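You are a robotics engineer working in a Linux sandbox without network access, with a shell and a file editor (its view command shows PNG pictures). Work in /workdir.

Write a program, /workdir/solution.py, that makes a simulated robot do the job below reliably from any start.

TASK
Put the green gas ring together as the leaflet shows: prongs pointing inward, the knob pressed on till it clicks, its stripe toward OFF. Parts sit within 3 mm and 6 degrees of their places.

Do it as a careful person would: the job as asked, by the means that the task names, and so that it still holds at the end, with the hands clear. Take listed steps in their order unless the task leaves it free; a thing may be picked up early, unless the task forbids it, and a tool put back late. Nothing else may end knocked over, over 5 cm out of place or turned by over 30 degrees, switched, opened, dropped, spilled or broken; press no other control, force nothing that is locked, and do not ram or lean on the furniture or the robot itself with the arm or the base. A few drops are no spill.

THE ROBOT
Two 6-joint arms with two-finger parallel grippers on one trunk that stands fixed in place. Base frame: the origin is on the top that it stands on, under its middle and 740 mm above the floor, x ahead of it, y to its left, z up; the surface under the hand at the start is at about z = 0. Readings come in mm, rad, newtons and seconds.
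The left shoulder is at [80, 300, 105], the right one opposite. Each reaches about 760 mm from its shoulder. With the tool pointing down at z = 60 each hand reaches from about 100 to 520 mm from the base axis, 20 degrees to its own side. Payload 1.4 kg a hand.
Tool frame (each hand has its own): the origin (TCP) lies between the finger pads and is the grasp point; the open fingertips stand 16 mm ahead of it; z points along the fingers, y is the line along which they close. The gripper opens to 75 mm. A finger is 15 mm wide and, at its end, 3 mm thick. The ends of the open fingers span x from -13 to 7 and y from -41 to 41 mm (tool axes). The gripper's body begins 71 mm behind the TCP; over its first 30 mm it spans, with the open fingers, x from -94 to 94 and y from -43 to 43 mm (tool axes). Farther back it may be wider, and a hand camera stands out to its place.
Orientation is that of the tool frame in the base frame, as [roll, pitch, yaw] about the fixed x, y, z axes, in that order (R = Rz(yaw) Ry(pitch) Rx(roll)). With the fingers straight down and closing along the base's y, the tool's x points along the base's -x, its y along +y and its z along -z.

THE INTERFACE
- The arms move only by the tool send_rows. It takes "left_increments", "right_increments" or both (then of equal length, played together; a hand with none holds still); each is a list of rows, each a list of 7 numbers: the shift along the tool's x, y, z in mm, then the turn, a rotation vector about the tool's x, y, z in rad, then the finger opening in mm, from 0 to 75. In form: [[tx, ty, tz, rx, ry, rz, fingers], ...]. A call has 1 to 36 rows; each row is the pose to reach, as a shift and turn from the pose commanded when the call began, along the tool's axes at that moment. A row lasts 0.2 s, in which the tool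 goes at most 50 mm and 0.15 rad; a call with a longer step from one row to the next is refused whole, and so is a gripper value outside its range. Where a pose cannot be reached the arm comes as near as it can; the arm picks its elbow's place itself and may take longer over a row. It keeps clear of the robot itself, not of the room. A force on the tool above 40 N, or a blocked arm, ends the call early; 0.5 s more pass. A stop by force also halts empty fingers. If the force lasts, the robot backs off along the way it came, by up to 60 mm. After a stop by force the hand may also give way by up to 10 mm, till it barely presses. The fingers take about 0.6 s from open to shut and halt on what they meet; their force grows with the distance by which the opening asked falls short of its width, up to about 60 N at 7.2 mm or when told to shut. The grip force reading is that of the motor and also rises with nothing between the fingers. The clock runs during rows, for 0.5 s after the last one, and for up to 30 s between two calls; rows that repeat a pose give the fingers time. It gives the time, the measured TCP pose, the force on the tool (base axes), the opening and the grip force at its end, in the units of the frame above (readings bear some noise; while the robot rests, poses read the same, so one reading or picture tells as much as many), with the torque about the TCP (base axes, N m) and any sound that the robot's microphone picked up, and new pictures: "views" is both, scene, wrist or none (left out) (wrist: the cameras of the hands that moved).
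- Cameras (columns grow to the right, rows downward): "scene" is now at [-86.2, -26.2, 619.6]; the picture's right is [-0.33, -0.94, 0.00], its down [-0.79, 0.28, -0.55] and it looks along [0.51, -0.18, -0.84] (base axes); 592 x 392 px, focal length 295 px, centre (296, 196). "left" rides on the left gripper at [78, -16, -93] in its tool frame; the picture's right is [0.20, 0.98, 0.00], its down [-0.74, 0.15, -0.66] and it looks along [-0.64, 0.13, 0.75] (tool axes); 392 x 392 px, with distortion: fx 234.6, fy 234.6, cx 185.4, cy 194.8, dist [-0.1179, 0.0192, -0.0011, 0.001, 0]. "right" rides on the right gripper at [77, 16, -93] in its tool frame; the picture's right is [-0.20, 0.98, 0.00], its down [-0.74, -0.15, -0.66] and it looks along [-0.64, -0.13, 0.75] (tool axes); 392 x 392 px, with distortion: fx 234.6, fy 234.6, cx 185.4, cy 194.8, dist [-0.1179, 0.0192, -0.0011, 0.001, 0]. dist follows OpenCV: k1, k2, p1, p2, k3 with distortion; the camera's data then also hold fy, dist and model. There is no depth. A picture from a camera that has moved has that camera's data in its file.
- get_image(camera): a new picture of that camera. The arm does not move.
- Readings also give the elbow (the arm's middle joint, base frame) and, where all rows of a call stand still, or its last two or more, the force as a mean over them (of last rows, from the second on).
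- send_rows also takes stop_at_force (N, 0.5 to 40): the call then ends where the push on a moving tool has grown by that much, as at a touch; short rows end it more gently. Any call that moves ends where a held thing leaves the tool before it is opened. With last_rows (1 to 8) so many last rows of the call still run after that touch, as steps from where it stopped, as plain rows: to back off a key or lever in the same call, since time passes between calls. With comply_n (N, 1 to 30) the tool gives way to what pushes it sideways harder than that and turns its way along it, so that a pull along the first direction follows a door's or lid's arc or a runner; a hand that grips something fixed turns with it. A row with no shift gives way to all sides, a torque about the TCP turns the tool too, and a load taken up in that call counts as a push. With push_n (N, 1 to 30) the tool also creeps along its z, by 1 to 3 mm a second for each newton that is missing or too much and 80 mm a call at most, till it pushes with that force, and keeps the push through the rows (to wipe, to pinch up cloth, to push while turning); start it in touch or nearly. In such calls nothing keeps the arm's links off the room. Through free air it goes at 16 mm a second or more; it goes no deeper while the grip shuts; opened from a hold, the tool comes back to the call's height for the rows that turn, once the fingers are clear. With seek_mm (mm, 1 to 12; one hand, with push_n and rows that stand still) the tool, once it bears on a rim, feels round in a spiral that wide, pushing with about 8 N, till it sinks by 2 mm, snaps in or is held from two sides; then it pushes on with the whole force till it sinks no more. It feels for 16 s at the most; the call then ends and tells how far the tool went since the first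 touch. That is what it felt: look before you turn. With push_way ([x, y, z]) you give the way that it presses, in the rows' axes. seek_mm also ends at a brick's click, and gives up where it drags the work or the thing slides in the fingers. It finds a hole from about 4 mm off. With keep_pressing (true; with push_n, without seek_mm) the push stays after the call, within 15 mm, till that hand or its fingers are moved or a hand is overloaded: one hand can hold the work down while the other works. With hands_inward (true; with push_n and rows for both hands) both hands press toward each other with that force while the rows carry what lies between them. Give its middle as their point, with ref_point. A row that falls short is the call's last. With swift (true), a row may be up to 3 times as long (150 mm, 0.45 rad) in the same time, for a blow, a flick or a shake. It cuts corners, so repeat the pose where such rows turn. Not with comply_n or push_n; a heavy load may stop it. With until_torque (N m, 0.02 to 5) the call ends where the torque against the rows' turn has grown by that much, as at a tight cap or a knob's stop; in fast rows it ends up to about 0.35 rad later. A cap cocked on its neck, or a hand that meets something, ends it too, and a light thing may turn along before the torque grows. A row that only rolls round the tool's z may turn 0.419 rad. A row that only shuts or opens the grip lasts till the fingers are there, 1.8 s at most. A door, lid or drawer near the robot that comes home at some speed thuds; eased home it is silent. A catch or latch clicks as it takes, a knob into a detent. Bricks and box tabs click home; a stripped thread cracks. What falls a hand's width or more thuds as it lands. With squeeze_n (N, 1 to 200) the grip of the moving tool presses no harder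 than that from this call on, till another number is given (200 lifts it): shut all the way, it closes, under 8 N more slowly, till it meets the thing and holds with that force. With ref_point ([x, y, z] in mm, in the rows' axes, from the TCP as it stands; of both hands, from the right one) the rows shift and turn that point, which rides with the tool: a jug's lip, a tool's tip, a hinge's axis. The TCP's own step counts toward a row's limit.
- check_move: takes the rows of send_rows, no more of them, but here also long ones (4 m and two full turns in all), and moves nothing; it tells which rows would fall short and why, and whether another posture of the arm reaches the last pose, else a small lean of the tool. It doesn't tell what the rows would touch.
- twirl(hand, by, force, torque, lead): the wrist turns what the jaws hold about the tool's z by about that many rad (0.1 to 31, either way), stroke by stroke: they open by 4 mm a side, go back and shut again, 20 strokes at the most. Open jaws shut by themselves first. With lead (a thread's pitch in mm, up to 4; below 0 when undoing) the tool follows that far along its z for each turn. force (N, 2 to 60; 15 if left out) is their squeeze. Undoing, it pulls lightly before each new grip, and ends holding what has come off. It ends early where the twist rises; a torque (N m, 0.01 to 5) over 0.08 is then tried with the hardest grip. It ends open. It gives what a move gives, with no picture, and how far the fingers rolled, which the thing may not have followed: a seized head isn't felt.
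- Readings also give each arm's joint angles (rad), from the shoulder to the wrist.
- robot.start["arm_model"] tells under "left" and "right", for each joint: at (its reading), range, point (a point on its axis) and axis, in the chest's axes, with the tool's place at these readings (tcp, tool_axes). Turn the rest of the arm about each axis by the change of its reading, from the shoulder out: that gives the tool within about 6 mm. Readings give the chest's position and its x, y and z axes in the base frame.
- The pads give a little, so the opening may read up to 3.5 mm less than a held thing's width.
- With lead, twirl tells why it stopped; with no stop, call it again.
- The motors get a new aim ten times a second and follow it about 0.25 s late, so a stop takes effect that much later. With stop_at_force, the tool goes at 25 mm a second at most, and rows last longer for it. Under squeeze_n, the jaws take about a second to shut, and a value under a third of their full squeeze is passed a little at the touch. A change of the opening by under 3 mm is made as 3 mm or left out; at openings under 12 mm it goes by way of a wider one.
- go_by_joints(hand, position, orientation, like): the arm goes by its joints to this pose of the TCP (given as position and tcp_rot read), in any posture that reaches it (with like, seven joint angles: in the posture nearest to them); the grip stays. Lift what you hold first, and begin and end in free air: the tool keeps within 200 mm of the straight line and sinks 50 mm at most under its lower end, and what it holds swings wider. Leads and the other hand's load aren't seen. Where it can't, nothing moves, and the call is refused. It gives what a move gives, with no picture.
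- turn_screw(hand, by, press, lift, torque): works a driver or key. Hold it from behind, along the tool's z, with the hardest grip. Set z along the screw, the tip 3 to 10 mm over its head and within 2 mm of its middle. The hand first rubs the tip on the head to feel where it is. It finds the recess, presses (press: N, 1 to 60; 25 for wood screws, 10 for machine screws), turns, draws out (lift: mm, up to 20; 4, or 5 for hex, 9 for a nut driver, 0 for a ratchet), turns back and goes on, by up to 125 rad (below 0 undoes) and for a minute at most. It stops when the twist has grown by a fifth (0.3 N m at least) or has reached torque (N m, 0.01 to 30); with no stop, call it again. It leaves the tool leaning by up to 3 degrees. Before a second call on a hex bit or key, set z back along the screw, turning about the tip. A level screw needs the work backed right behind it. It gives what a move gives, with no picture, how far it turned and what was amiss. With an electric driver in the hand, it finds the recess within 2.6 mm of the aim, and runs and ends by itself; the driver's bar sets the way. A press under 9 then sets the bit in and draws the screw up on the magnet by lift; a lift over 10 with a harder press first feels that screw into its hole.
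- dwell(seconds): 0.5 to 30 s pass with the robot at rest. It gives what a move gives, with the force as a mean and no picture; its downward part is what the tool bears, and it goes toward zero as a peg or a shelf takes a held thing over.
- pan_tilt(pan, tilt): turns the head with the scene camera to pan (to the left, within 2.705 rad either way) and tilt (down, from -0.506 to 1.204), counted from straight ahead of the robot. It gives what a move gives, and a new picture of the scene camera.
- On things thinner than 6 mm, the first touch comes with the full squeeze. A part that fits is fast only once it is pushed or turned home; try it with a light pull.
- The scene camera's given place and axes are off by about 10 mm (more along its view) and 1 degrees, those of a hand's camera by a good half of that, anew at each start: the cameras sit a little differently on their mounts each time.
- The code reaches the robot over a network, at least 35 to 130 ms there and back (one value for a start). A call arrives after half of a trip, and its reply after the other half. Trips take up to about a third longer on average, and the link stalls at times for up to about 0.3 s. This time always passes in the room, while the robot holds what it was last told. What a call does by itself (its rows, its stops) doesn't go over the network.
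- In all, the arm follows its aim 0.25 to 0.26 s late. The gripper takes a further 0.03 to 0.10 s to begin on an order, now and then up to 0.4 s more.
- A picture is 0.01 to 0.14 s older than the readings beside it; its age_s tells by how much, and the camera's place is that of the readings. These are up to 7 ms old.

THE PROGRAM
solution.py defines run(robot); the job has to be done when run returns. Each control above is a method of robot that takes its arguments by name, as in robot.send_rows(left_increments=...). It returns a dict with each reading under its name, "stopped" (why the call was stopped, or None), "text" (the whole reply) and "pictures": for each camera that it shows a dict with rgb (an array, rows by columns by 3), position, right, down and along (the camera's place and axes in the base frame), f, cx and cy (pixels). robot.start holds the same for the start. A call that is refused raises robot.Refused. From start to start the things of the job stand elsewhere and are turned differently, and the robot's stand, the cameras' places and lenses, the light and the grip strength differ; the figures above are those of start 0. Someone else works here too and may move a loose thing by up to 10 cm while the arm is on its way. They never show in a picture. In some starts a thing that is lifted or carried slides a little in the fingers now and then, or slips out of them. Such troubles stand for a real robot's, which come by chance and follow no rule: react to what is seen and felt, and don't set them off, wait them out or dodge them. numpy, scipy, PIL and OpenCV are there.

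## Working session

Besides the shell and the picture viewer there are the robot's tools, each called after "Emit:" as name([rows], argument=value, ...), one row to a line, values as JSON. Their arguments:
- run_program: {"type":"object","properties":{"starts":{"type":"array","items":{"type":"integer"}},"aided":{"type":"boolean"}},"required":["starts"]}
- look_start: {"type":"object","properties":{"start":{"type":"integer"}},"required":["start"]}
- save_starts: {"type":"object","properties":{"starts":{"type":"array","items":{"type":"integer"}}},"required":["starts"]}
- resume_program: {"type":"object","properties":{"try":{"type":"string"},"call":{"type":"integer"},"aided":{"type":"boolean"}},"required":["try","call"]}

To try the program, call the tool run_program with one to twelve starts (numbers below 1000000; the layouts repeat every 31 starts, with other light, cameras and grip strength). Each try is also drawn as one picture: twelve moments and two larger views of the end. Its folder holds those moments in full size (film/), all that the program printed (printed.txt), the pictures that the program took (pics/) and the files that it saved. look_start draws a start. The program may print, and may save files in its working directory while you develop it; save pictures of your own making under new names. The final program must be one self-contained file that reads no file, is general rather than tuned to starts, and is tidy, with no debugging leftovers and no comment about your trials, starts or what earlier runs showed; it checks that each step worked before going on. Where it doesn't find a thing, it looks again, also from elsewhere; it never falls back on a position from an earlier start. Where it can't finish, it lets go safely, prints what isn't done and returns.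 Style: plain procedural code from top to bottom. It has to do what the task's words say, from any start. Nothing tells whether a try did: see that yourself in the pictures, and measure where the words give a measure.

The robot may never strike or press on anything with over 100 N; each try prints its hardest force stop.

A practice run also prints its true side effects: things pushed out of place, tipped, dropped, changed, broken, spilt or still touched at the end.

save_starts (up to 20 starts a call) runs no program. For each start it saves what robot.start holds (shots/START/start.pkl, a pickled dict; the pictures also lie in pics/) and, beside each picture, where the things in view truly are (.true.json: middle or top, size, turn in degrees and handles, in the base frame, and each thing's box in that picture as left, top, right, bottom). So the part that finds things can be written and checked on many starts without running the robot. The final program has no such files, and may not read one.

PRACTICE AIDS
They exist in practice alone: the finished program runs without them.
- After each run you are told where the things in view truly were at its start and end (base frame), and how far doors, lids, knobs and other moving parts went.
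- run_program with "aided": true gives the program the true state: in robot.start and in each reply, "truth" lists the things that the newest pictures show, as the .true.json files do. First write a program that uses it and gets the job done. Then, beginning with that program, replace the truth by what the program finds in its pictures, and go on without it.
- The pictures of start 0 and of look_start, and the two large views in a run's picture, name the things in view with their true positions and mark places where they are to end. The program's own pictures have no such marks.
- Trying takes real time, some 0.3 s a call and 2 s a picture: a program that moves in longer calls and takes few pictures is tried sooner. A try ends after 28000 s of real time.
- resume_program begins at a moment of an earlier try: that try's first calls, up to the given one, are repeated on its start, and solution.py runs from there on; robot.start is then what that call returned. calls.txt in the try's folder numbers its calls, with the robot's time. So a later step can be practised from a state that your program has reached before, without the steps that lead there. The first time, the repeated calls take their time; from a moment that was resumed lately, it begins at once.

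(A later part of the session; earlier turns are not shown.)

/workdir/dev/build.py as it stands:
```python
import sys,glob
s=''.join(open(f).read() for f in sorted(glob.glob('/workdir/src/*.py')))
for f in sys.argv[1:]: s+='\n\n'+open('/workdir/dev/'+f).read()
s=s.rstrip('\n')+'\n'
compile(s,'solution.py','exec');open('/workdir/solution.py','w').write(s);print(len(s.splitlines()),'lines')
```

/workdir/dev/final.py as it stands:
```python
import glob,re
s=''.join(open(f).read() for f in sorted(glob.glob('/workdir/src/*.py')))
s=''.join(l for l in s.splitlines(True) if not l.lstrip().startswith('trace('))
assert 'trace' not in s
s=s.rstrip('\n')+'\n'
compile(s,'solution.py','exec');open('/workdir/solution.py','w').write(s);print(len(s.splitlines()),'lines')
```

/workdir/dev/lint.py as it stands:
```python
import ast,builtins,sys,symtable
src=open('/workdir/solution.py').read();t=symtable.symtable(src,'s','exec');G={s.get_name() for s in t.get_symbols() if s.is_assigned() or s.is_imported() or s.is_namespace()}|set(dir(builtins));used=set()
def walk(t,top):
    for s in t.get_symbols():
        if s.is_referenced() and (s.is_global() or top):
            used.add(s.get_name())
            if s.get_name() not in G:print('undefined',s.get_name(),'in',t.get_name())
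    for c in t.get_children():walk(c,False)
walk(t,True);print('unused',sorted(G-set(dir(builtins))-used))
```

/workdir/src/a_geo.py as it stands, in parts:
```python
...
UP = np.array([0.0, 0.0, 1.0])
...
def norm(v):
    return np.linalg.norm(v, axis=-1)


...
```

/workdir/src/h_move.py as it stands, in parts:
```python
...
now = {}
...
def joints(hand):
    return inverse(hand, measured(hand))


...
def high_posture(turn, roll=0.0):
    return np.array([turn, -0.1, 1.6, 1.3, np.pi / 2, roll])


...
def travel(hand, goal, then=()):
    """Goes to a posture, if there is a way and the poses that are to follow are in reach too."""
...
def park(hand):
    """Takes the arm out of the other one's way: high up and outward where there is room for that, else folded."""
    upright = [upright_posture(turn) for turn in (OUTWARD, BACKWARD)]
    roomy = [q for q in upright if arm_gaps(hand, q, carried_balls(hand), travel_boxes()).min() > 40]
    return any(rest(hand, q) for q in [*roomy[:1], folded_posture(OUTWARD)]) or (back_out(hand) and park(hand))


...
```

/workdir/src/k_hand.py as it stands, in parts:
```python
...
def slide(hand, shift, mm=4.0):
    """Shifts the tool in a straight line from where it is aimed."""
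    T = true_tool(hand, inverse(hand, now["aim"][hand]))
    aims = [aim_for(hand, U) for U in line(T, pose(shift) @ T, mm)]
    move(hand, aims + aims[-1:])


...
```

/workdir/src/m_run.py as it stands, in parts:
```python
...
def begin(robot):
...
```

```bash
cd /workdir/dev; cat > t12.py <<'E'
def run(robot):
    begin(robot)
    h='left';park('right');a=joints(h)
    print(travel(h,high_posture(0.3,1.2)),len(now['way in'][h]));slide(h,-25*UP)
    real=travel;n=[0]
    def blocked(hand,goal,then=()):
        n[0]+=1
        return n[0]>2 and real(hand,goal,then)
    globals()['travel']=blocked
    _b=back_out
    def b(hand):
        r=_b(hand);print('back_out',r,(joints(h)-a).round(2));return r
    globals()['back_out']=b
    print('park',park(h),joints(h).round(2),n)
E
python3 build.py hook.py t12.py
```

```text
2563 lines
```

Emit:
run_program(starts=[330])

```text
start 330: the program ran to its end; ended at 23 s after 15 calls; force stops 0; side effects: none; picture: runs/039_start330/film.png
truly, at the start (base frame, mm): gas ring body middle [276.0, 165.0, 37.0], turned -90.0 degrees; enamel drip dish middle [367.0, 375.0, 10.0], turned -177.0 degrees; burner head middle [141.0, 420.0, 16.0], turned 132.0 degrees; brass flame ring middle [-9.0, 212.0, 7.0], turned -119.0 degrees; burner cap middle [73.0, -92.0, 8.0], turned -72.0 degrees; iron pot prong middle [275.0, 22.0, 44.0], turned 174.0 degrees; iron pot prong middle [271.0, -18.0, 44.0], turned 174.0 degrees; iron pot prong middle [267.0, -58.0, 44.0], turned 174.0 degrees; iron pot prong middle [264.0, -98.0, 44.0], turned 174.0 degrees; gas ring knob middle [355.0, -7.0, 14.0], turned 51.0 degrees; wooden plunger middle [320.0, -335.0, 29.0], turned -90.0 degrees; leaflet middle [557.0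, 182.0, 133.0], turned -91.0 degrees; drain plate middle [225.0, -335.0, 6.0], turned -90.0 degrees; leaflet middle [519.0, -535.0, 133.0], turned -90.0 degrees; press bar middle [330.0, -535.0, 7.0], turned -90.0 degrees; rubber buffer middle [147.0, -305.0, 8.0], turned 90.0 degrees
truly, at the end (base frame, mm): gas ring body middle [276.0, 165.0, 37.0], turned -90.0 degrees; enamel drip dish middle [367.0, 375.0, 10.0], turned -177.0 degrees; brass flame ring middle [-9.0, 212.0, 7.0], turned -119.0 degrees; burner cap middle [73.0, -92.0, 8.0], turned -72.0 degrees; iron pot prong middle [275.0, 22.0, 44.0], turned 174.0 degrees; iron pot prong middle [271.0, -18.0, 44.0], turned 174.0 degrees; iron pot prong middle [267.0, -58.0, 44.0], turned 174.0 degrees; iron pot prong middle [264.0, -98.0, 44.0], turned 174.0 degrees; gas ring knob middle [355.0, -7.0, 14.0], turned 51.0 degrees; tofu press base middle [205.0, -535.0, 67.0], turned -90.0 degrees; long side board middle [285.0, -702.0, 40.0], turned -180.0 degrees; press bar middle [330.0, -535.0, 7.0], turned -90.0 degrees; long side board middle [285.0, -744.0, 40.0], turned -180.0 degrees; long board rack middle [285.0, -723.0, 10.0], turned -90.0 degrees; drain plate middle [225.0, -335.0, 6.0], turned -90.0 degrees; tomato cup middle [125.0, 815.0, 21.0], turned -76.0 degrees
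True 8
back_out True [ 0.04  0.06 -0.04 -0.03  0.01  0.16]
park True [-1.15 -0.    1.01  1.5   1.57  0.  ] [3]
```

```bash
cd /workdir/dev; python3 final.py; python3 lint.py; diff final_v1.py ../solution.py
```

```text
2470 lines
unused ['run']
701a702
> SHOULDER = {hand: box(flat(*foot(hand)[:2]), [-56, -62, 70], [56, 62, 400]) for hand in SIDE}
973a975
>             now["way in"][hand] = aims
978a981,992
> def back_out(hand):
>     """Takes an empty hand back along the way by which it came."""
>     way = now["way in"].pop(hand, None)
>     if not way or hand in now["held"] or norm((way[-1] - now["aim"][hand])[:3, 3]) > 80:
>         return False
>     aims = line(now["aim"][hand], way[-1]) + way[::-1]
>     if not in_reach(hand, aims):
>         return False
>     move(hand, aims + aims[-1:])
>     return True
> 
> 
992c1006
<     return any(rest(hand, q) for q in [*roomy[:1], folded_posture(OUTWARD)])
---
>     return any(rest(hand, q) for q in [*roomy[:1], folded_posture(OUTWARD)]) or (back_out(hand) and park(hand))
1179c1193
<     T, boxes = in_room(site), [b for n, b in obstacles.items() if n != name]
---
>     T, boxes = in_room(site), [b for n, b in obstacles.items() if n != name] + [SHOULDER[other(hand)]]
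1208a1223,1227
> def wariness():
>     """The caution with which grips are chosen: tighter ones come into question as failures pile up."""
>     return now["caution"] / 2 ** (len(now["failures"]) // 16)
> 
> 
1211c1230
<     leaves = [found for hand in SIDE for found in stances(hand, name, site, grips, now["caution"])]
---
>     leaves = [found for hand in SIDE for found in stances(hand, name, site, grips, wariness())]
1583c1602,1605
<     """Goes to look at a part from above the first of these legs' grips that the robot finds in reach; or gives None."""
---
>     """Goes to look at a part from above the first of these legs' grips that the robot finds in reach.
> 
>     If there is none it gives None, after a closer look at a loose part, which may lie a little off its supposed place.
>     """
1591c1613
<         inward = pose(4 * unit((foot(hand) - hold[:3, 3]) * [1, 1, 0]) - 2 * UP)
---
>         inward = pose(wariness() * (4 * unit((foot(hand) - hold[:3, 3]) * [1, 1, 0]) - 2 * UP))
1597a1620,1621
>     if not things[name]["on"] and hand in now["calibrated"] and travel_over(hand, 35, near):
>         see_thing(snap(hand), name, 5)
1608c1632,1633
<         settle(hand, pose(rise) @ T @ grip, 0.8)
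---
>         if not settle(hand, pose(rise) @ T @ grip, 0.8):
>             raise Setback(f"something keeps the hand off the {name}")
2255a2281
>         "way in": {},                                   # the poses through which it last travelled
```

```bash
cd /workdir; cp solution.py dev/final_v2.py; cp -r src dev/src_bak14; ls -d runs/*_start{341,342,343,344,345,346,347,349,358,365,367,485} 2>/dev/null
```

```text
(no output)
```

Emit:
run_program(starts=[341,342,343,344,345,346,347,349,358,365,367,485])

```text
start 341: the program ran to its end; ended at 817 s after 425 calls; force stops 0; side effects: none; picture: runs/040_start341/film.png
truly, at the start (base frame, mm): gas ring body middle [309.0, -187.0, 37.0], turned -96.0 degrees; enamel drip dish middle [394.0, 136.0, 10.0], turned -27.0 degrees; burner head middle [80.0, -64.0, 16.0], turned 1.0 degrees; brass flame ring middle [250.0, 65.0, 7.0], turned -77.0 degrees; burner cap middle [49.0, -499.0, 8.0], turned -176.0 degrees; iron pot prong middle [347.0, -394.0, 44.0], turned 154.0 degrees; iron pot prong middle [329.0, -430.0, 44.0], turned 154.0 degrees; iron pot prong middle [312.0, -466.0, 44.0], turned 154.0 degrees; iron pot prong middle [294.0, -502.0, 44.0], turned 154.0 degrees; gas ring knob middle [428.0, -455.0, 14.0], turned -112.0 degrees; rubber buffer middle [197.0, -655.0, 8.0], turned 90.0 degrees; rubber buffer middle [197.0, -720.0, 8.0], turned 90.0 degrees; drain plate middle [275.0, -685.0, 6.0], turned -90.0 degrees; wooden plunger middle [370.0, -685.0, 29.0], turned -90.0 degrees; support rack middle [303.0, -439.0, 12.0], turned -116.0 degrees; tofu press base middle [255.0, -885.0, 67.0], turned -90.0 degrees
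truly, at the end (base frame, mm): gas ring body middle [309.0, -187.0, 37.0], turned -96.0 degrees; enamel drip dish middle [318.0, -187.0, 66.0], turned -35.0 degrees; burner head middle [317.0, -187.0, 77.0], turned -125.0 degrees; brass flame ring middle [317.0, -187.0, 93.0], turned -168.0 degrees; burner cap middle [317.0, -187.0, 102.0], turned -74.0 degrees; iron pot prong middle [370.0, -145.0, 90.0], turned 39.0 degrees; iron pot prong middle [360.0, -240.0, 90.0], turned -51.0 degrees; iron pot prong middle [275.0, -134.0, 90.0], turned 129.0 degrees; iron pot prong middle [264.0, -230.0, 90.0], turned -141.0 degrees; gas ring knob middle [206.0, -175.0, 73.0], turned -95.0 degrees; bean cup middle [170.0, 560.0, 21.0], turned -84.0 degrees; omelette cup middle [175.0, 655.0, 21.0], turned -99.0 degrees; rubber buffer middle [197.0, -720.0, 8.0], turned 90.0 degrees; drain plate middle [275.0, -685.0, 6.0], turned -90.0 degrees; support rack middle [302.0, -439.0, 12.0], turned -116.0 degrees; wooden plunger middle [370.0, -685.0, 29.0], turned -90.0 degrees
The gas ring is put together.

start 342: the program ran to its end; ended at 1168 s after 588 calls; force stops 0; side effects: none; picture: runs/040_start342/film.png
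truly, at the start (base frame, mm): gas ring body middle [327.0, 528.0, 37.0], turned -89.0 degrees; enamel drip dish middle [315.0, 819.0, 10.0], turned -108.0 degrees; burner head middle [77.0, 610.0, 16.0], turned 156.0 degrees; brass flame ring middle [101.0, 763.0, 7.0], turned -13.0 degrees; burner cap middle [241.0, 231.0, 8.0], turned -26.0 degrees; iron pot prong middle [379.0, 329.0, 44.0], turned -166.0 degrees; iron pot prong middle [388.0, 290.0, 44.0], turned -166.0 degrees; iron pot prong middle [398.0, 251.0, 44.0], turned -166.0 degrees; iron pot prong middle [407.0, 212.0, 44.0], turned -166.0 degrees; gas ring knob middle [231.0, 343.0, 14.0], turned -137.0 degrees; support rack middle [373.0, 265.0, 12.0], turned -76.0 degrees; long side board middle [335.0, -352.0, 40.0], turned -180.0 degrees; long side board middle [335.0, -394.0, 40.0], turned -180.0 degrees; long board rack middle [335.0, -373.0, 10.0], turned -90.0 degrees; press bar middle [380.0, -185.0, 7.0], turned -90.0 degrees; leaflet middle [569.0, -185.0, 133.0], turned -90.0 degrees
truly, at the end (base frame, mm): gas ring body middle [327.0, 528.0, 37.0], turned -89.0 degrees; enamel drip dish middle [336.0, 528.0, 66.0], turned -177.0 degrees; burner head middle [335.0, 529.0, 77.0], turned 109.0 degrees; brass flame ring middle [335.0, 528.0, 93.0], turned -35.0 degrees; burner cap middle [336.0, 528.0, 102.0], turned 24.0 degrees; iron pot prong middle [288.0, 479.0, 90.0], turned -134.0 degrees; iron pot prong middle [287.0, 576.0, 90.0], turned 136.0 degrees; iron pot prong middle [383.0, 577.0, 90.0], turned 46.0 degrees; iron pot prong middle [384.0, 481.0, 90.0], turned -45.0 degrees; gas ring knob middle [223.0, 527.0, 73.0], turned -90.0 degrees; long side board middle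 [335.0, -394.0, 40.0], turned -180.0 degrees; long side board middle [335.0, -352.0, 40.0], turned -180.0 degrees; long board rack middle [335.0, -373.0, 10.0], turned -90.0 degrees
The gas ring is put together.

start 343: the program ran to its end; ended at 953 s after 467 calls; force stops 0; side effects: none; picture: runs/040_start343/film.png
truly, at the start (base frame, mm): gas ring body middle [337.0, 104.0, 37.0], turned -97.0 degrees; enamel drip dish middle [379.0, 408.0, 10.0], turned -159.0 degrees; burner head middle [207.0, 345.0, 16.0], turned -36.0 degrees; brass flame ring middle [210.0, 439.0, 7.0], turned -175.0 degrees; burner cap middle [247.0, -141.0, 8.0], turned -156.0 degrees; iron pot prong middle [371.0, -85.0, 44.0], turned -180.0 degrees; iron pot prong middle [371.0, -125.0, 44.0], turned -180.0 degrees; iron pot prong middle [371.0, -165.0, 44.0], turned -180.0 degrees; iron pot prong middle [371.0, -205.0, 44.0], turned -180.0 degrees; gas ring knob middle [163.0, -192.0, 14.0], turned -152.0 degrees; wooden plunger middle [370.0, -385.0, 29.0], turned -90.0 degrees; drain plate middle [275.0, -385.0, 6.0], turned -90.0 degrees; support rack middle [351.0, -145.0, 12.0], turned -90.0 degrees; rubber buffer middle [197.0, -355.0, 8.0], turned 90.0 degrees; press bar middle [380.0, -585.0, 7.0], turned -90.0 degrees; leaflet middle [622.0, 67.0, 133.0], turned -90.0 degrees
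truly, at the end (base frame, mm): gas ring body middle [337.0, 104.0, 37.0], turned -97.0 degrees; enamel drip dish middle [344.0, 102.0, 66.0], turned 123.0 degrees; burner head middle [345.0, 103.0, 77.0], turned -90.0 degrees; brass flame ring middle [345.0, 103.0, 93.0], turned 94.0 degrees; burner cap middle [345.0, 102.0, 102.0], turned -91.0 degrees; iron pot prong middle [303.0, 156.0, 90.0], turned 128.0 degrees; iron pot prong middle [291.0, 61.0, 90.0], turned -142.0 degrees; iron pot prong middle [387.0, 49.0, 90.0], turned -52.0 degrees; iron pot prong middle [398.0, 145.0, 90.0], turned 38.0 degrees; gas ring knob middle [234.0, 116.0, 73.0], turned -95.0 degrees; tofu press base middle [255.0, -585.0, 67.0], turned -90.0 degrees; tomato cup middle [175.0, 765.0, 21.0], turned -76.0 degrees; long side board middle [335.0, -752.0, 40.0], turned -180.0 degrees; press bar middle [380.0, -585.0, 7.0], turned -90.0 degrees; drain plate middle [275.0, -385.0, 6.0], turned -90.0 degrees; long side board middle [335.0, -794.0, 40.0], turned -180.0 degrees
The gas ring is put together.

start 344: the program ran to its end; ended at 1077 s after 522 calls; force stops 0; side effects: none; picture: runs/040_start344/film.png
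truly, at the start (base frame, mm): gas ring body middle [331.0, 110.0, 37.0], turned -96.0 degrees; enamel drip dish middle [413.0, 429.0, 10.0], turned -134.0 degrees; burner head middle [243.0, 321.0, 16.0], turned 0.0 degrees; brass flame ring middle [160.0, 298.0, 7.0], turned -14.0 degrees; burner cap middle [163.0, -98.0, 8.0], turned -157.0 degrees; iron pot prong middle [309.0, -92.0, 44.0], turned -155.0 degrees; iron pot prong middle [325.0, -128.0, 44.0], turned -155.0 degrees; iron pot prong middle [342.0, -165.0, 44.0], turned -155.0 degrees; iron pot prong middle [359.0, -201.0, 44.0], turned -155.0 degrees; gas ring knob middle [450.0, -138.0, 14.0], turned -106.0 degrees; wooden plunger middle [370.0, -385.0, 29.0], turned -90.0 degrees; drain plate middle [275.0, -385.0, 6.0], turned -90.0 degrees; support rack middle [316.0, -155.0, 12.0], turned -65.0 degrees; rubber buffer middle [197.0, -355.0, 8.0], turned 90.0 degrees; leaflet middle [605.0, 75.0, 133.0], turned -90.0 degrees; press bar middle [380.0, -585.0, 7.0], turned -90.0 degrees
truly, at the end (base frame, mm): gas ring body middle [331.0, 110.0, 37.0], turned -96.0 degrees; enamel drip dish middle [340.0, 109.0, 66.0], turned 150.0 degrees; burner head middle [339.0, 109.0, 77.0], turned -29.0 degrees; brass flame ring middle [340.0, 110.0, 93.0], turned 149.0 degrees; burner cap middle [340.0, 110.0, 102.0], turned -175.0 degrees; iron pot prong middle [382.0, 56.0, 90.0], turned -51.0 degrees; iron pot prong middle [296.0, 162.0, 90.0], turned 129.0 degrees; iron pot prong middle [392.0, 152.0, 90.0], turned 39.0 degrees; iron pot prong middle [286.0, 67.0, 90.0], turned -141.0 degrees; gas ring knob middle [227.0, 121.0, 73.0], turned -94.0 degrees; tofu press base middle [255.0, -585.0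, 67.0], turned -90.0 degrees; tomato cup middle [175.0, 765.0, 21.0], turned -76.0 degrees; long side board middle [335.0, -752.0, 40.0], turned -180.0 degrees; press bar middle [380.0, -585.0, 7.0], turned -90.0 degrees; long side board middle [335.0, -794.0, 40.0], turned -180.0 degrees; long board rack middle [335.0, -773.0, 10.0], turned -90.0 degrees
The gas ring is put together.

start 345: the program ran to its end; ended at 1164 s after 571 calls; force stops 0; side effects: none; picture: runs/040_start345/film.png
truly, at the start (base frame, mm): gas ring body middle [344.0, 19.0, 37.0], turned -90.0 degrees; enamel drip dish middle [380.0, 218.0, 10.0], turned 89.0 degrees; burner head middle [144.0, 201.0, 16.0], turned -132.0 degrees; brass flame ring middle [387.0, 352.0, 7.0], turned 82.0 degrees; burner cap middle [3.0, -123.0, 8.0], turned 2.0 degrees; iron pot prong middle [284.0, -159.0, 44.0], turned -171.0 degrees; iron pot prong middle [291.0, -198.0, 44.0], turned -171.0 degrees; iron pot prong middle [297.0, -238.0, 44.0], turned -171.0 degrees; iron pot prong middle [304.0, -277.0, 44.0], turned -171.0 degrees; gas ring knob middle [115.0, -121.0, 14.0], turned 29.0 degrees; support rack middle [274.0, -221.0, 12.0], turned -81.0 degrees; wooden plunger middle [370.0, -485.0, 29.0], turned -90.0 degrees; drain plate middle [275.0, -485.0, 6.0], turned -90.0 degrees; rubber buffer middle [197.0, -520.0, 8.0], turned 90.0 degrees; leaflet middle [606.0, -30.0, 133.0], turned -90.0 degrees; press bar middle [380.0, -685.0, 7.0], turned -90.0 degrees
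truly, at the end (base frame, mm): gas ring body middle [344.0, 20.0, 37.0], turned -90.0 degrees; enamel drip dish middle [352.0, 19.0, 66.0], turned 66.0 degrees; burner head middle [352.0, 19.0, 77.0], turned -73.0 degrees; brass flame ring middle [352.0, 19.0, 93.0], turned -2.0 degrees; burner cap middle [352.0, 19.0, 102.0], turned 74.0 degrees; iron pot prong middle [303.0, 68.0, 90.0], turned 135.0 degrees; iron pot prong middle [400.0, -29.0, 90.0], turned -45.0 degrees; iron pot prong middle [400.0, 68.0, 90.0], turned 45.0 degrees; iron pot prong middle [304.0, -29.0, 90.0], turned -135.0 degrees; gas ring knob middle [240.0, 19.0, 73.0], turned -90.0 degrees; tomato cup middle [175.0, 665.0, 21.0], turned -76.0 degrees; tofu press base middle [255.0, -685.0, 67.0], turned -90.0 degrees; bean cup middle [170.0, 760.0, 21.0], turned -84.0 degrees; press bar middle [380.0, -685.0, 7.0], turned -90.0 degrees; omelette cup middle [175.0, 855.0, 21.0], turned -99.0 degrees; long side board middle [335.0, -852.0, 40.0], turned -180.0 degrees
The gas ring is put together.

start 346: the program ran to its end; ended at 781 s after 406 calls; force stops 0; side effects: none; picture: runs/040_start346/film.png
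truly, at the start (base frame, mm): gas ring body middle [274.0, 442.0, 37.0], turned -93.0 degrees; enamel drip dish middle [427.0, 685.0, 10.0], turned -173.0 degrees; burner head middle [113.0, 646.0, 16.0], turned 26.0 degrees; brass flame ring middle [222.0, 712.0, 7.0], turned 52.0 degrees; burner cap middle [123.0, 169.0, 8.0], turned -111.0 degrees; iron pot prong middle [362.0, 236.0, 44.0], turned 171.0 degrees; iron pot prong middle [356.0, 197.0, 44.0], turned 171.0 degrees; iron pot prong middle [350.0, 157.0, 44.0], turned 171.0 degrees; iron pot prong middle [344.0, 117.0, 44.0], turned 171.0 degrees; gas ring knob middle [210.0, 210.0, 14.0], turned 116.0 degrees; press bar middle [380.0, -285.0, 7.0], turned -90.0 degrees; leaflet middle [569.0, -285.0, 133.0], turned -90.0 degrees; support rack middle [334.0, 180.0, 12.0], turned -99.0 degrees; tofu press base middle [255.0, -285.0, 67.0], turned -90.0 degrees; long side board middle [335.0, -452.0, 40.0], turned -180.0 degrees; leaflet middle [607.0, 368.0, 133.0], turned -93.0 degrees
truly, at the end (base frame, mm): gas ring body middle [274.0, 442.0, 37.0], turned -93.0 degrees; enamel drip dish middle [282.0, 441.0, 66.0], turned 160.0 degrees; burner head middle [282.0, 441.0, 77.0], turned -37.0 degrees; brass flame ring middle [282.0, 441.0, 93.0], turned 48.0 degrees; burner cap middle [282.0, 441.0, 102.0], turned 4.0 degrees; iron pot prong middle [236.0, 491.0, 90.0], turned 132.0 degrees; iron pot prong middle [231.0, 395.0, 90.0], turned -137.0 degrees; iron pot prong middle [327.0, 391.0, 90.0], turned -48.0 degrees; iron pot prong middle [332.0, 486.0, 90.0], turned 42.0 degrees; gas ring knob middle [170.0, 447.0, 73.0], turned -93.0 degrees; tofu press base middle [255.0, -285.0,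 67.0], turned -90.0 degrees
The gas ring is put together.

start 347: the program ran to its end; ended at 944 s after 459 calls; force stops 0; side effects: none; picture: runs/040_start347/film.png
truly, at the start (base frame, mm): gas ring body middle [312.0, -95.0, 37.0], turned -90.0 degrees; enamel drip dish middle [326.0, 110.0, 10.0], turned -96.0 degrees; burner head middle [98.0, 19.0, 16.0], turned 57.0 degrees; brass flame ring middle [201.0, 199.0, 7.0], turned -5.0 degrees; burner cap middle [343.0, -326.0, 8.0], turned 168.0 degrees; iron pot prong middle [255.0, -270.0, 44.0], turned 176.0 degrees; iron pot prong middle [252.0, -310.0, 44.0], turned 176.0 degrees; iron pot prong middle [250.0, -349.0, 44.0], turned 176.0 degrees; gas ring knob middle [318.0, -453.0, 14.0], turned 84.0 degrees; support rack middle [231.0, -328.0, 12.0], turned -94.0 degrees; wooden plunger middle [370.0, -585.0, 29.0], turned -90.0 degrees; leaflet middle [613.0, -56.0, 133.0], turned -92.0 degrees; drain plate middle [275.0, -585.0, 6.0], turned -90.0 degrees; rubber buffer middle [197.0, -555.0, 8.0], turned 90.0 degrees; tomato cup middle [175.0, 565.0, 21.0], turned -76.0 degrees; rubber buffer middle [197.0, -620.0, 8.0], turned 90.0 degrees
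truly, at the end (base frame, mm): gas ring body middle [312.0, -95.0, 37.0], turned -90.0 degrees; enamel drip dish middle [321.0, -96.0, 66.0], turned -94.0 degrees; burner head middle [320.0, -95.0, 77.0], turned -50.0 degrees; brass flame ring middle [321.0, -95.0, 93.0], turned -65.0 degrees; burner cap middle [320.0, -95.0, 102.0], turned -132.0 degrees; iron pot prong middle [369.0, -47.0, 90.0], turned 45.0 degrees; iron pot prong middle [369.0, -143.0, 90.0], turned -45.0 degrees; iron pot prong middle [272.0, -143.0, 90.0], turned -135.0 degrees; iron pot prong middle [272.0, -47.0, 90.0], turned 135.0 degrees; gas ring knob middle [208.0, -95.0, 73.0], turned -90.0 degrees; bean cup middle [170.0, 660.0, 21.0], turned -84.0 degrees; omelette cup middle [175.0, 755.0, 21.0], turned -99.0 degrees; tofu press base middle [255.0, -785.0, 67.0], turned -90.0 degrees; support rack middle [230.0, -328.0, 12.0], turned -94.0 degrees; press bar middle [380.0, -785.0, 7.0], turned -90.0 degrees
The gas ring is put together.

start 349: the program ran to its end; ended at 1029 s after 505 calls; force stops 0; side effects: none; picture: runs/040_start349/film.png
truly, at the start (base frame, mm): gas ring body middle [339.0, 149.0, 37.0], turned -94.0 degrees; enamel drip dish middle [352.0, 393.0, 10.0], turned -122.0 degrees; burner head middle [187.0, 359.0, 16.0], turned 154.0 degrees; brass flame ring middle [208.0, 470.0, 7.0], turned -153.0 degrees; burner cap middle [77.0, -93.0, 8.0], turned -13.0 degrees; iron pot prong middle [416.0, -29.0, 44.0], turned 178.0 degrees; iron pot prong middle [414.0, -69.0, 44.0], turned 178.0 degrees; iron pot prong middle [413.0, -109.0, 44.0], turned 178.0 degrees; iron pot prong middle [412.0, -149.0, 44.0], turned 178.0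 degrees; gas ring knob middle [154.0, -218.0, 14.0], turned -144.0 degrees; wooden plunger middle [370.0, -335.0, 29.0], turned -90.0 degrees; drain plate middle [275.0, -335.0, 6.0], turned -90.0 degrees; leaflet middle [600.0, 184.0, 133.0], turned -91.0 degrees; rubber buffer middle [197.0, -305.0, 8.0], turned 90.0 degrees; support rack middle [394.0, -88.0, 12.0], turned -92.0 degrees; rubber buffer middle [197.0, -370.0, 8.0], turned 90.0 degrees
truly, at the end (base frame, mm): gas ring body middle [339.0, 149.0, 37.0], turned -94.0 degrees; enamel drip dish middle [347.0, 148.0, 66.0], turned -148.0 degrees; burner head middle [347.0, 148.0, 77.0], turned 92.0 degrees; brass flame ring middle [346.0, 148.0, 93.0], turned 144.0 degrees; burner cap middle [346.0, 148.0, 102.0], turned -136.0 degrees; iron pot prong middle [302.0, 199.0, 90.0], turned 131.0 degrees; iron pot prong middle [295.0, 104.0, 90.0], turned -139.0 degrees; iron pot prong middle [398.0, 193.0, 90.0], turned 41.0 degrees; iron pot prong middle [391.0, 97.0, 90.0], turned -49.0 degrees; gas ring knob middle [235.0, 156.0, 73.0], turned -96.0 degrees; tofu press base middle [255.0, -535.0, 67.0], turned -90.0 degrees; long side board middle [335.0, -702.0, 40.0], turned -180.0 degrees; long side board middle [335.0, -744.0, 40.0], turned -180.0 degrees; press bar middle [380.0, -535.0, 7.0], turned -90.0 degrees; long board rack middle [335.0, -723.0, 10.0], turned -90.0 degrees; tomato cup middle [175.0, 815.0, 21.0], turned -76.0 degrees
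The gas ring is put together.

start 358: the program ran to its end; ended at 1046 s after 505 calls; force stops 0; side effects: none; picture: runs/040_start358/film.png
truly, at the start (base frame, mm): gas ring body middle [361.0, -138.0, 37.0], turned -42.0 degrees; enamel drip dish middle [138.0, 113.0, 10.0], turned -142.0 degrees; burner head middle [263.0, 40.0, 16.0], turned -61.0 degrees; brass flame ring middle [184.0, -27.0, 7.0], turned -124.0 degrees; burner cap middle [395.0, -484.0, 8.0], turned -123.0 degrees; iron pot prong middle [534.0, -208.0, 44.0], turned -116.0 degrees; iron pot prong middle [570.0, -225.0, 44.0], turned -116.0 degrees; iron pot prong middle [606.0, -243.0, 44.0], turned -116.0 degrees; iron pot prong middle [642.0, -261.0, 44.0], turned -116.0 degrees; gas ring knob middle [379.0, -379.0, 14.0], turned -64.0 degrees; support rack middle [579.0, -252.0, 12.0], turned -26.0 degrees; rubber buffer middle [602.0, -536.0, 8.0], turned 135.0 degrees; leaflet middle [548.0, 49.0, 133.0], turned -42.0 degrees; drain plate middle [679.0, -502.0, 6.0], turned -45.0 degrees; wooden plunger middle [746.0, -435.0, 29.0], turned -45.0 degrees
truly, at the end (base frame, mm): gas ring body middle [336.0, -199.0, 37.0], turned -41.0 degrees; enamel drip dish middle [341.0, -193.0, 66.0], turned 109.0 degrees; burner head middle [342.0, -193.0, 77.0], turned -132.0 degrees; brass flame ring middle [341.0, -192.0, 93.0], turned -158.0 degrees; burner cap middle [341.0, -193.0, 102.0], turned -84.0 degrees; iron pot prong middle [337.0, -125.0, 90.0], turned 94.0 degrees; iron pot prong middle [409.0, -188.0, 90.0], turned 4.0 degrees; iron pot prong middle [274.0, -197.0, 90.0], turned -176.0 degrees; iron pot prong middle [346.0, -261.0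, 90.0], turned -85.0 degrees; gas ring knob middle [268.0, -277.0, 73.0], turned -41.0 degrees; leaflet middle [-103.0, 674.0, 133.0], turned -45.0 degrees; omelette cup middle [-339.0, 375.0, 21.0], turned -54.0 degrees; bean cup middle [-276.0, 304.0, 21.0], turned -39.0 degrees; tomato cup middle [-205.0, 240.0, 21.0], turned -31.0 degrees
The gas ring is put together.

start 365: the program ran to its end; ended at 782 s after 404 calls; force stops 0; side effects: none; picture: runs/040_start365/film.png
truly, at the start (base frame, mm): gas ring body middle [264.0, 256.0, 37.0], turned -92.0 degrees; enamel drip dish middle [318.0, 519.0, 10.0], turned 125.0 degrees; burner head middle [123.0, 544.0, 16.0], turned -60.0 degrees; brass flame ring middle [-10.0, 411.0, 7.0], turned 62.0 degrees; burner cap middle [125.0, -23.0, 8.0], turned 99.0 degrees; iron pot prong middle [265.0, 62.0, 44.0], turned -167.0 degrees; iron pot prong middle [274.0, 23.0, 44.0], turned -167.0 degrees; iron pot prong middle [283.0, -16.0, 44.0], turned -167.0 degrees; iron pot prong middle [292.0, -55.0, 44.0], turned -167.0 degrees; gas ring knob middle [366.0, 36.0, 14.0], turned 43.0 degrees; wooden plunger middle [320.0, -235.0, 29.0], turned -90.0 degrees; leaflet middle [549.0, 269.0, 133.0], turned -96.0 degrees; leaflet middle [519.0, -435.0, 133.0], turned -90.0 degrees; press bar middle [330.0, -435.0, 7.0], turned -90.0 degrees; drain plate middle [225.0, -235.0, 6.0], turned -90.0 degrees; tofu press base middle [205.0, -435.0, 67.0], turned -90.0 degrees
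truly, at the end (base frame, mm): gas ring body middle [264.0, 256.0, 37.0], turned -92.0 degrees; enamel drip dish middle [272.0, 255.0, 66.0], turned 133.0 degrees; burner head middle [272.0, 255.0, 77.0], turned -112.0 degrees; brass flame ring middle [272.0, 255.0, 93.0], turned -60.0 degrees; burner cap middle [272.0, 254.0, 102.0], turned -143.0 degrees; iron pot prong middle [222.0, 209.0, 90.0], turned -137.0 degrees; iron pot prong middle [226.0, 305.0, 90.0], turned 133.0 degrees; iron pot prong middle [318.0, 206.0, 90.0], turned -47.0 degrees; iron pot prong middle [322.0, 302.0, 90.0], turned 43.0 degrees; gas ring knob middle [160.0, 260.0, 73.0], turned -91.0 degrees; long side board middle [285.0, -602.0, 40.0], turned -180.0 degrees; long side board middle [285.0, -644.0, 40.0], turned -180.0 degrees; long board rack middle [285.0, -623.0, 10.0], turned -90.0 degrees; leaflet middle [519.0, -435.0, 133.0], turned -90.0 degrees
The gas ring is put together.

start 367: the program ran to its end; ended at 1051 s after 532 calls; force stops 0; side effects: none; picture: runs/040_start367/film.png
truly, at the start (base frame, mm): gas ring body middle [355.0, -157.0, 37.0], turned -45.0 degrees; enamel drip dish middle [199.0, -24.0, 10.0], turned 33.0 degrees; burner head middle [94.0, -127.0, 16.0], turned -155.0 degrees; brass flame ring middle [170.0, 144.0, 7.0], turned -101.0 degrees; burner cap middle [497.0, -487.0, 8.0], turned 161.0 degrees; iron pot prong middle [497.0, -253.0, 44.0], turned -150.0 degrees; iron pot prong middle [517.0, -288.0, 44.0], turned -150.0 degrees; iron pot prong middle [537.0, -322.0, 44.0], turned -150.0 degrees; iron pot prong middle [557.0, -357.0, 44.0], turned -150.0 degrees; gas ring knob middle [702.0, -248.0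, 14.0], turned 66.0 degrees; leaflet middle [498.0, 112.0, 133.0], turned -52.0 degrees; rubber buffer middle [602.0, -536.0, 8.0], turned 135.0 degrees
truly, at the end (base frame, mm): gas ring body middle [280.0, -217.0, 37.0], turned -41.0 degrees; enamel drip dish middle [286.0, -211.0, 66.0], turned -88.0 degrees; burner head middle [286.0, -212.0, 77.0], turned 132.0 degrees; brass flame ring middle [285.0, -211.0, 93.0], turned -113.0 degrees; burner cap middle [285.0, -211.0, 102.0], turned 173.0 degrees; iron pot prong middle [281.0, -143.0, 90.0], turned 94.0 degrees; iron pot prong middle [354.0, -206.0, 90.0], turned 4.0 degrees; iron pot prong middle [218.0, -216.0, 90.0], turned -176.0 degrees; gas ring knob middle [212.0, -296.0, 73.0], turned -40.0 degrees; leaflet middle [-103.0, 674.0, 133.0], turned -45.0 degrees; omelette cup middle [-339.0, 375.0, 21.0], turned -54.0 degrees; bean cup middle [-276.0, 304.0, 21.0], turned -39.0 degrees; tomato cup middle [-205.0, 240.0, 21.0], turned -31.0 degrees
The gas ring is put together.

start 485: the program ran to its end; ended at 993 s after 464 calls; force stops 0; side effects: none; picture: runs/040_start485/film.png
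truly, at the start (base frame, mm): gas ring body middle [276.0, 165.0, 37.0], turned -90.0 degrees; enamel drip dish middle [367.0, 375.0, 10.0], turned -177.0 degrees; burner head middle [141.0, 420.0, 16.0], turned 132.0 degrees; brass flame ring middle [-9.0, 212.0, 7.0], turned -119.0 degrees; burner cap middle [73.0, -92.0, 8.0], turned -72.0 degrees; iron pot prong middle [275.0, 22.0, 44.0], turned 174.0 degrees; iron pot prong middle [271.0, -18.0, 44.0], turned 174.0 degrees; iron pot prong middle [267.0, -58.0, 44.0], turned 174.0 degrees; iron pot prong middle [264.0, -98.0, 44.0], turned 174.0 degrees; gas ring knob middle [355.0, -7.0, 14.0], turned 51.0 degrees; wooden plunger middle [320.0, -335.0, 29.0], turned -90.0 degrees; leaflet middle [557.0, 182.0, 133.0], turned -91.0 degrees; drain plate middle [225.0, -335.0, 6.0], turned -90.0 degrees; leaflet middle [519.0, -535.0, 133.0], turned -90.0 degrees; press bar middle [330.0, -535.0, 7.0], turned -90.0 degrees; rubber buffer middle [147.0, -305.0, 8.0], turned 90.0 degrees
truly, at the end (base frame, mm): gas ring body middle [276.0, 165.0, 37.0], turned -90.0 degrees; enamel drip dish middle [284.0, 164.0, 66.0], turned 159.0 degrees; burner head middle [284.0, 165.0, 77.0], turned 143.0 degrees; brass flame ring middle [284.0, 164.0, 93.0], turned 71.0 degrees; burner cap middle [284.0, 164.0, 102.0], turned -49.0 degrees; iron pot prong middle [332.0, 117.0, 90.0], turned -44.0 degrees; iron pot prong middle [332.0, 214.0, 90.0], turned 45.0 degrees; iron pot prong middle [236.0, 213.0, 90.0], turned 136.0 degrees; iron pot prong middle [236.0, 117.0, 90.0], turned -135.0 degrees; gas ring knob middle [172.0, 165.0, 73.0], turned -89.0 degrees; tofu press base middle [205.0, -535.0, 67.0], turned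 -90.0 degrees; long side board middle [285.0, -702.0, 40.0], turned -180.0 degrees; press bar middle [330.0, -535.0, 7.0], turned -90.0 degrees; long side board middle [285.0, -744.0, 40.0], turned -180.0 degrees; long board rack middle [285.0, -723.0, 10.0], turned -90.0 degrees; drain plate middle [225.0, -335.0, 6.0], turned -90.0 degrees
The gas ring is put together.
```

View /workdir/runs/040_start367/film.png

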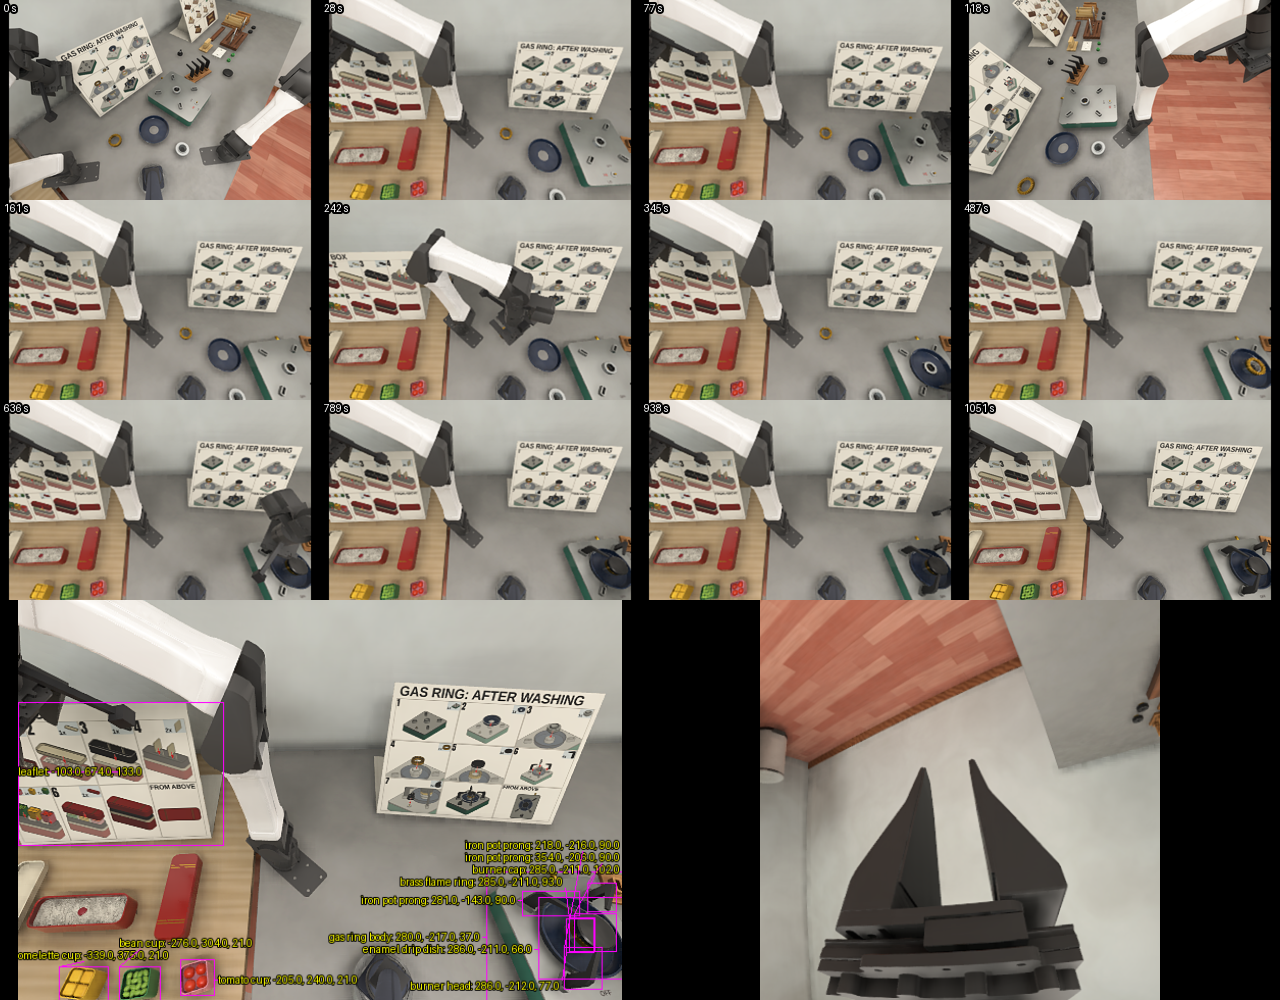

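View /workdir/runs/040_start358/film.png

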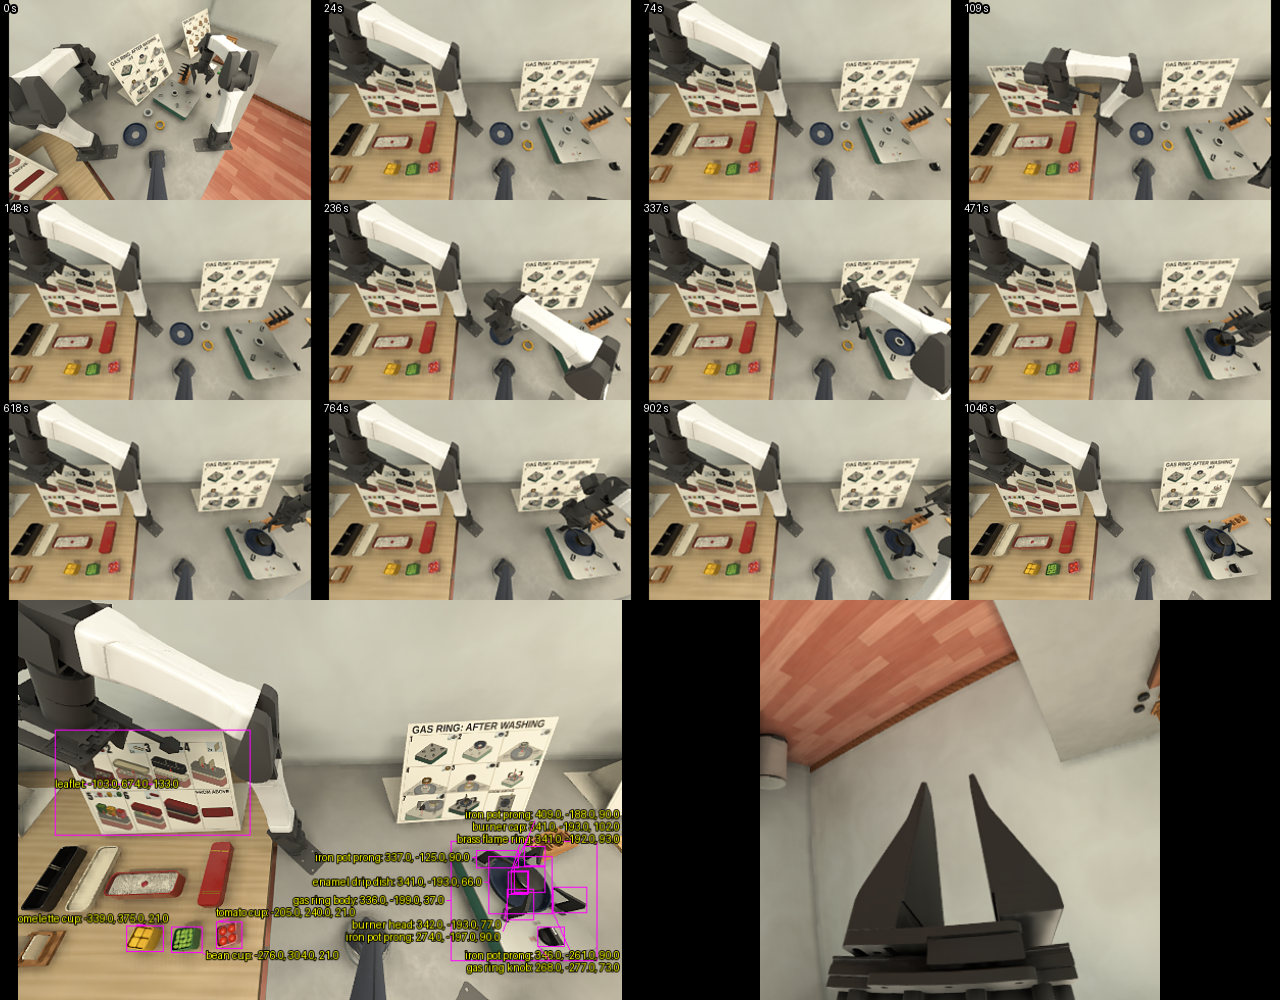

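```bash
cd /workdir; cat > dev/meas040.py <<'E'
import numpy as np
D={341:"309 -187 -96 318 -187 66 317 -187 77 317 -187 93 317 -187 102 370 -145 90 39 360 -240 90 -51 275 -134 90 129 264 -230 90 -141 206 -175 73 -95",
342:"327 528 -89 336 528 66 335 529 77 335 528 93 336 528 102 288 479 90 -134 287 576 90 136 383 577 90 46 384 481 90 -45 223 527 73 -90",
343:"337 104 -97 344 102 66 345 103 77 345 103 93 345 102 102 303 156 90 128 291 61 90 -142 387 49 90 -52 398 145 90 38 234 116 73 -95",
344:"331 110 -96 340 109 66 339 109 77 340 110 93 340 110 102 382 56 90 -51 296 162 90 129 392 152 90 39 286 67 90 -141 227 121 73 -94",
345:"344 20 -90 352 19 66 352 19 77 352 19 93 352 19 102 303 68 90 135 400 -29 90 -45 400 68 90 45 304 -29 90 -135 240 19 73 -90",
346:"274 442 -93 282 441 66 282 441 77 282 441 93 282 441 102 236 491 90 132 231 395 90 -137 327 391 90 -48 332 486 90 42 170 447 73 -93",
347:"312 -95 -90 321 -96 66 320 -95 77 321 -95 93 320 -95 102 369 -47 90 45 369 -143 90 -45 272 -143 90 -135 272 -47 90 135 208 -95 73 -90",
349:"339 149 -94 347 148 66 347 148 77 346 148 93 346 148 102 302 199 90 131 295 104 90 -139 398 193 90 41 391 97 90 -49 235 156 73 -96",
358:"336 -199 -41 341 -193 66 342 -193 77 341 -192 93 341 -193 102 337 -125 90 94 409 -188 90 4 274 -197 90 -176 346 -261 90 -85 268 -277 73 -41",
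365:"264 256 -92 272 255 66 272 255 77 272 255 93 272 254 102 222 209 90 -137 226 305 90 133 318 206 90 -47 322 302 90 43 160 260 73 -91",
367:"280 -217 -41 286 -211 66 286 -212 77 285 -211 93 285 -211 102 281 -143 90 94 354 -206 90 4 218 -216 90 -176 212 -296 73 -40",
485:"276 165 -90 284 164 66 284 165 77 284 164 93 284 164 102 332 117 90 -44 332 214 90 45 236 213 90 136 236 117 90 -135 172 165 73 -89"}
w=lambda a:(a+180)%360-180
for k,s in D.items():
    v=np.array(s.split(),float);a=v[2]+90;e=lambda d:np.array([np.cos(np.radians(d)),np.sin(np.radians(d))]);c=v[:2]+8*e(a)
    r=[np.linalg.norm(p-[*c,z]) for p,z in zip(v[3:15].reshape(4,3),(66,77,93,102))];P=v[15:-4].reshape(-1,4);pd=[];pa=[];used=set()
    for p in P:
        d=min((45,135,-45,-135),key=lambda d:np.linalg.norm(c+68*e(a+d)-p[:2]));used.add(d);pd.append(np.linalg.norm(p[:3]-[*(c+68*e(a+d)),90]));pa.append(abs(w(p[3]-a-d)))
    print(k,'round %.1f mm | %d sockets, prongs %.1f mm %.0f deg | knob %.1f mm %.0f deg'%(max(r),len(used),max(pd),max(pa),np.linalg.norm(v[-4:-1]-[*(c-112*e(a)),73]),abs(w(v[-1]-v[2]))))
E
python3 dev/meas040.py; for s in 341 342 343 344 345 346 347 349 358 365 367 485; do echo "$s: $(wc -l < runs/040_start$s/calls.txt) calls; go_by_joints at $(grep -n go_by_joints runs/040_start$s/calls.txt | cut -d: -f1 | tr '\n' ' '); surveys at $(grep pan_tilt runs/040_start$s/calls.txt | awk 'NR%6==1{printf "%s(%ss) ",$1,$2}')"; done; ls runs/040_start367/pics | tail -8
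```

```text
341 round 1.3 mm | 4 sockets, prongs 1.3 mm 0 deg | knob 1.2 mm 1 deg
342 round 1.0 mm | 4 sockets, prongs 1.1 mm 1 deg | knob 0.8 mm 1 deg
343 round 1.4 mm | 4 sockets, prongs 0.6 mm 0 deg | knob 0.7 mm 2 deg
344 round 1.3 mm | 4 sockets, prongs 0.6 mm 0 deg | knob 0.6 mm 2 deg
345 round 1.0 mm | 4 sockets, prongs 0.9 mm 0 deg | knob 1.0 mm 0 deg
346 round 0.6 mm | 4 sockets, prongs 1.2 mm 1 deg | knob 0.5 mm 0 deg
347 round 1.4 mm | 4 sockets, prongs 0.9 mm 0 deg | knob 0.0 mm 0 deg
349 round 1.1 mm | 4 sockets, prongs 0.8 mm 0 deg | knob 0.4 mm 2 deg
358 round 1.0 mm | 4 sockets, prongs 0.9 mm 1 deg | knob 0.5 mm 0 deg
365 round 1.7 mm | 4 sockets, prongs 0.6 mm 0 deg | knob 0.4 mm 1 deg
367 round 1.3 mm | 3 sockets, prongs 0.9 mm 0 deg | knob 0.6 mm 1 deg
485 round 1.0 mm | 4 sockets, prongs 0.9 mm 1 deg | knob 0.0 mm 1 deg
341: 425 calls; go_by_joints at 1 4 415 ; surveys at 13(13.6s) 
342: 588 calls; go_by_joints at 1 4 205 355 423 574 ; surveys at 13(15.4s) 76(163.6s) 
343: 467 calls; go_by_joints at 1 4 450 452 ; surveys at 13(16.4s) 
344: 522 calls; go_by_joints at 1 4 382 506 508 ; surveys at 13(16.0s) 
345: 571 calls; go_by_joints at 1 4 258 483 558 ; surveys at 13(15.1s) 
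346: 406 calls; go_by_joints at 1 4 264 395 ; surveys at 13(15.7s) 
347: 459 calls; go_by_joints at 1 4 284 295 337 448 ; surveys at 13(15.7s) 
349: 505 calls; go_by_joints at 1 4 484 486 495 ; surveys at 13(16.4s) 
358: 505 calls; go_by_joints at 1 4 413 494 ; surveys at 13(14.7s) 48(99.8s) 
365: 404 calls; go_by_joints at 1 4 394 ; surveys at 13(15.9s) 
367: 532 calls; go_by_joints at 1 4 487 521 ; surveys at 13(12.8s) 48(96.1s) 
485: 464 calls; go_by_joints at 1 4 297 449 ; surveys at 13(16.4s) 
560_right.json
560_right.png
562_right.json
562_right.png
571_right.json
571_right.png
575_right.json
575_right.png
```

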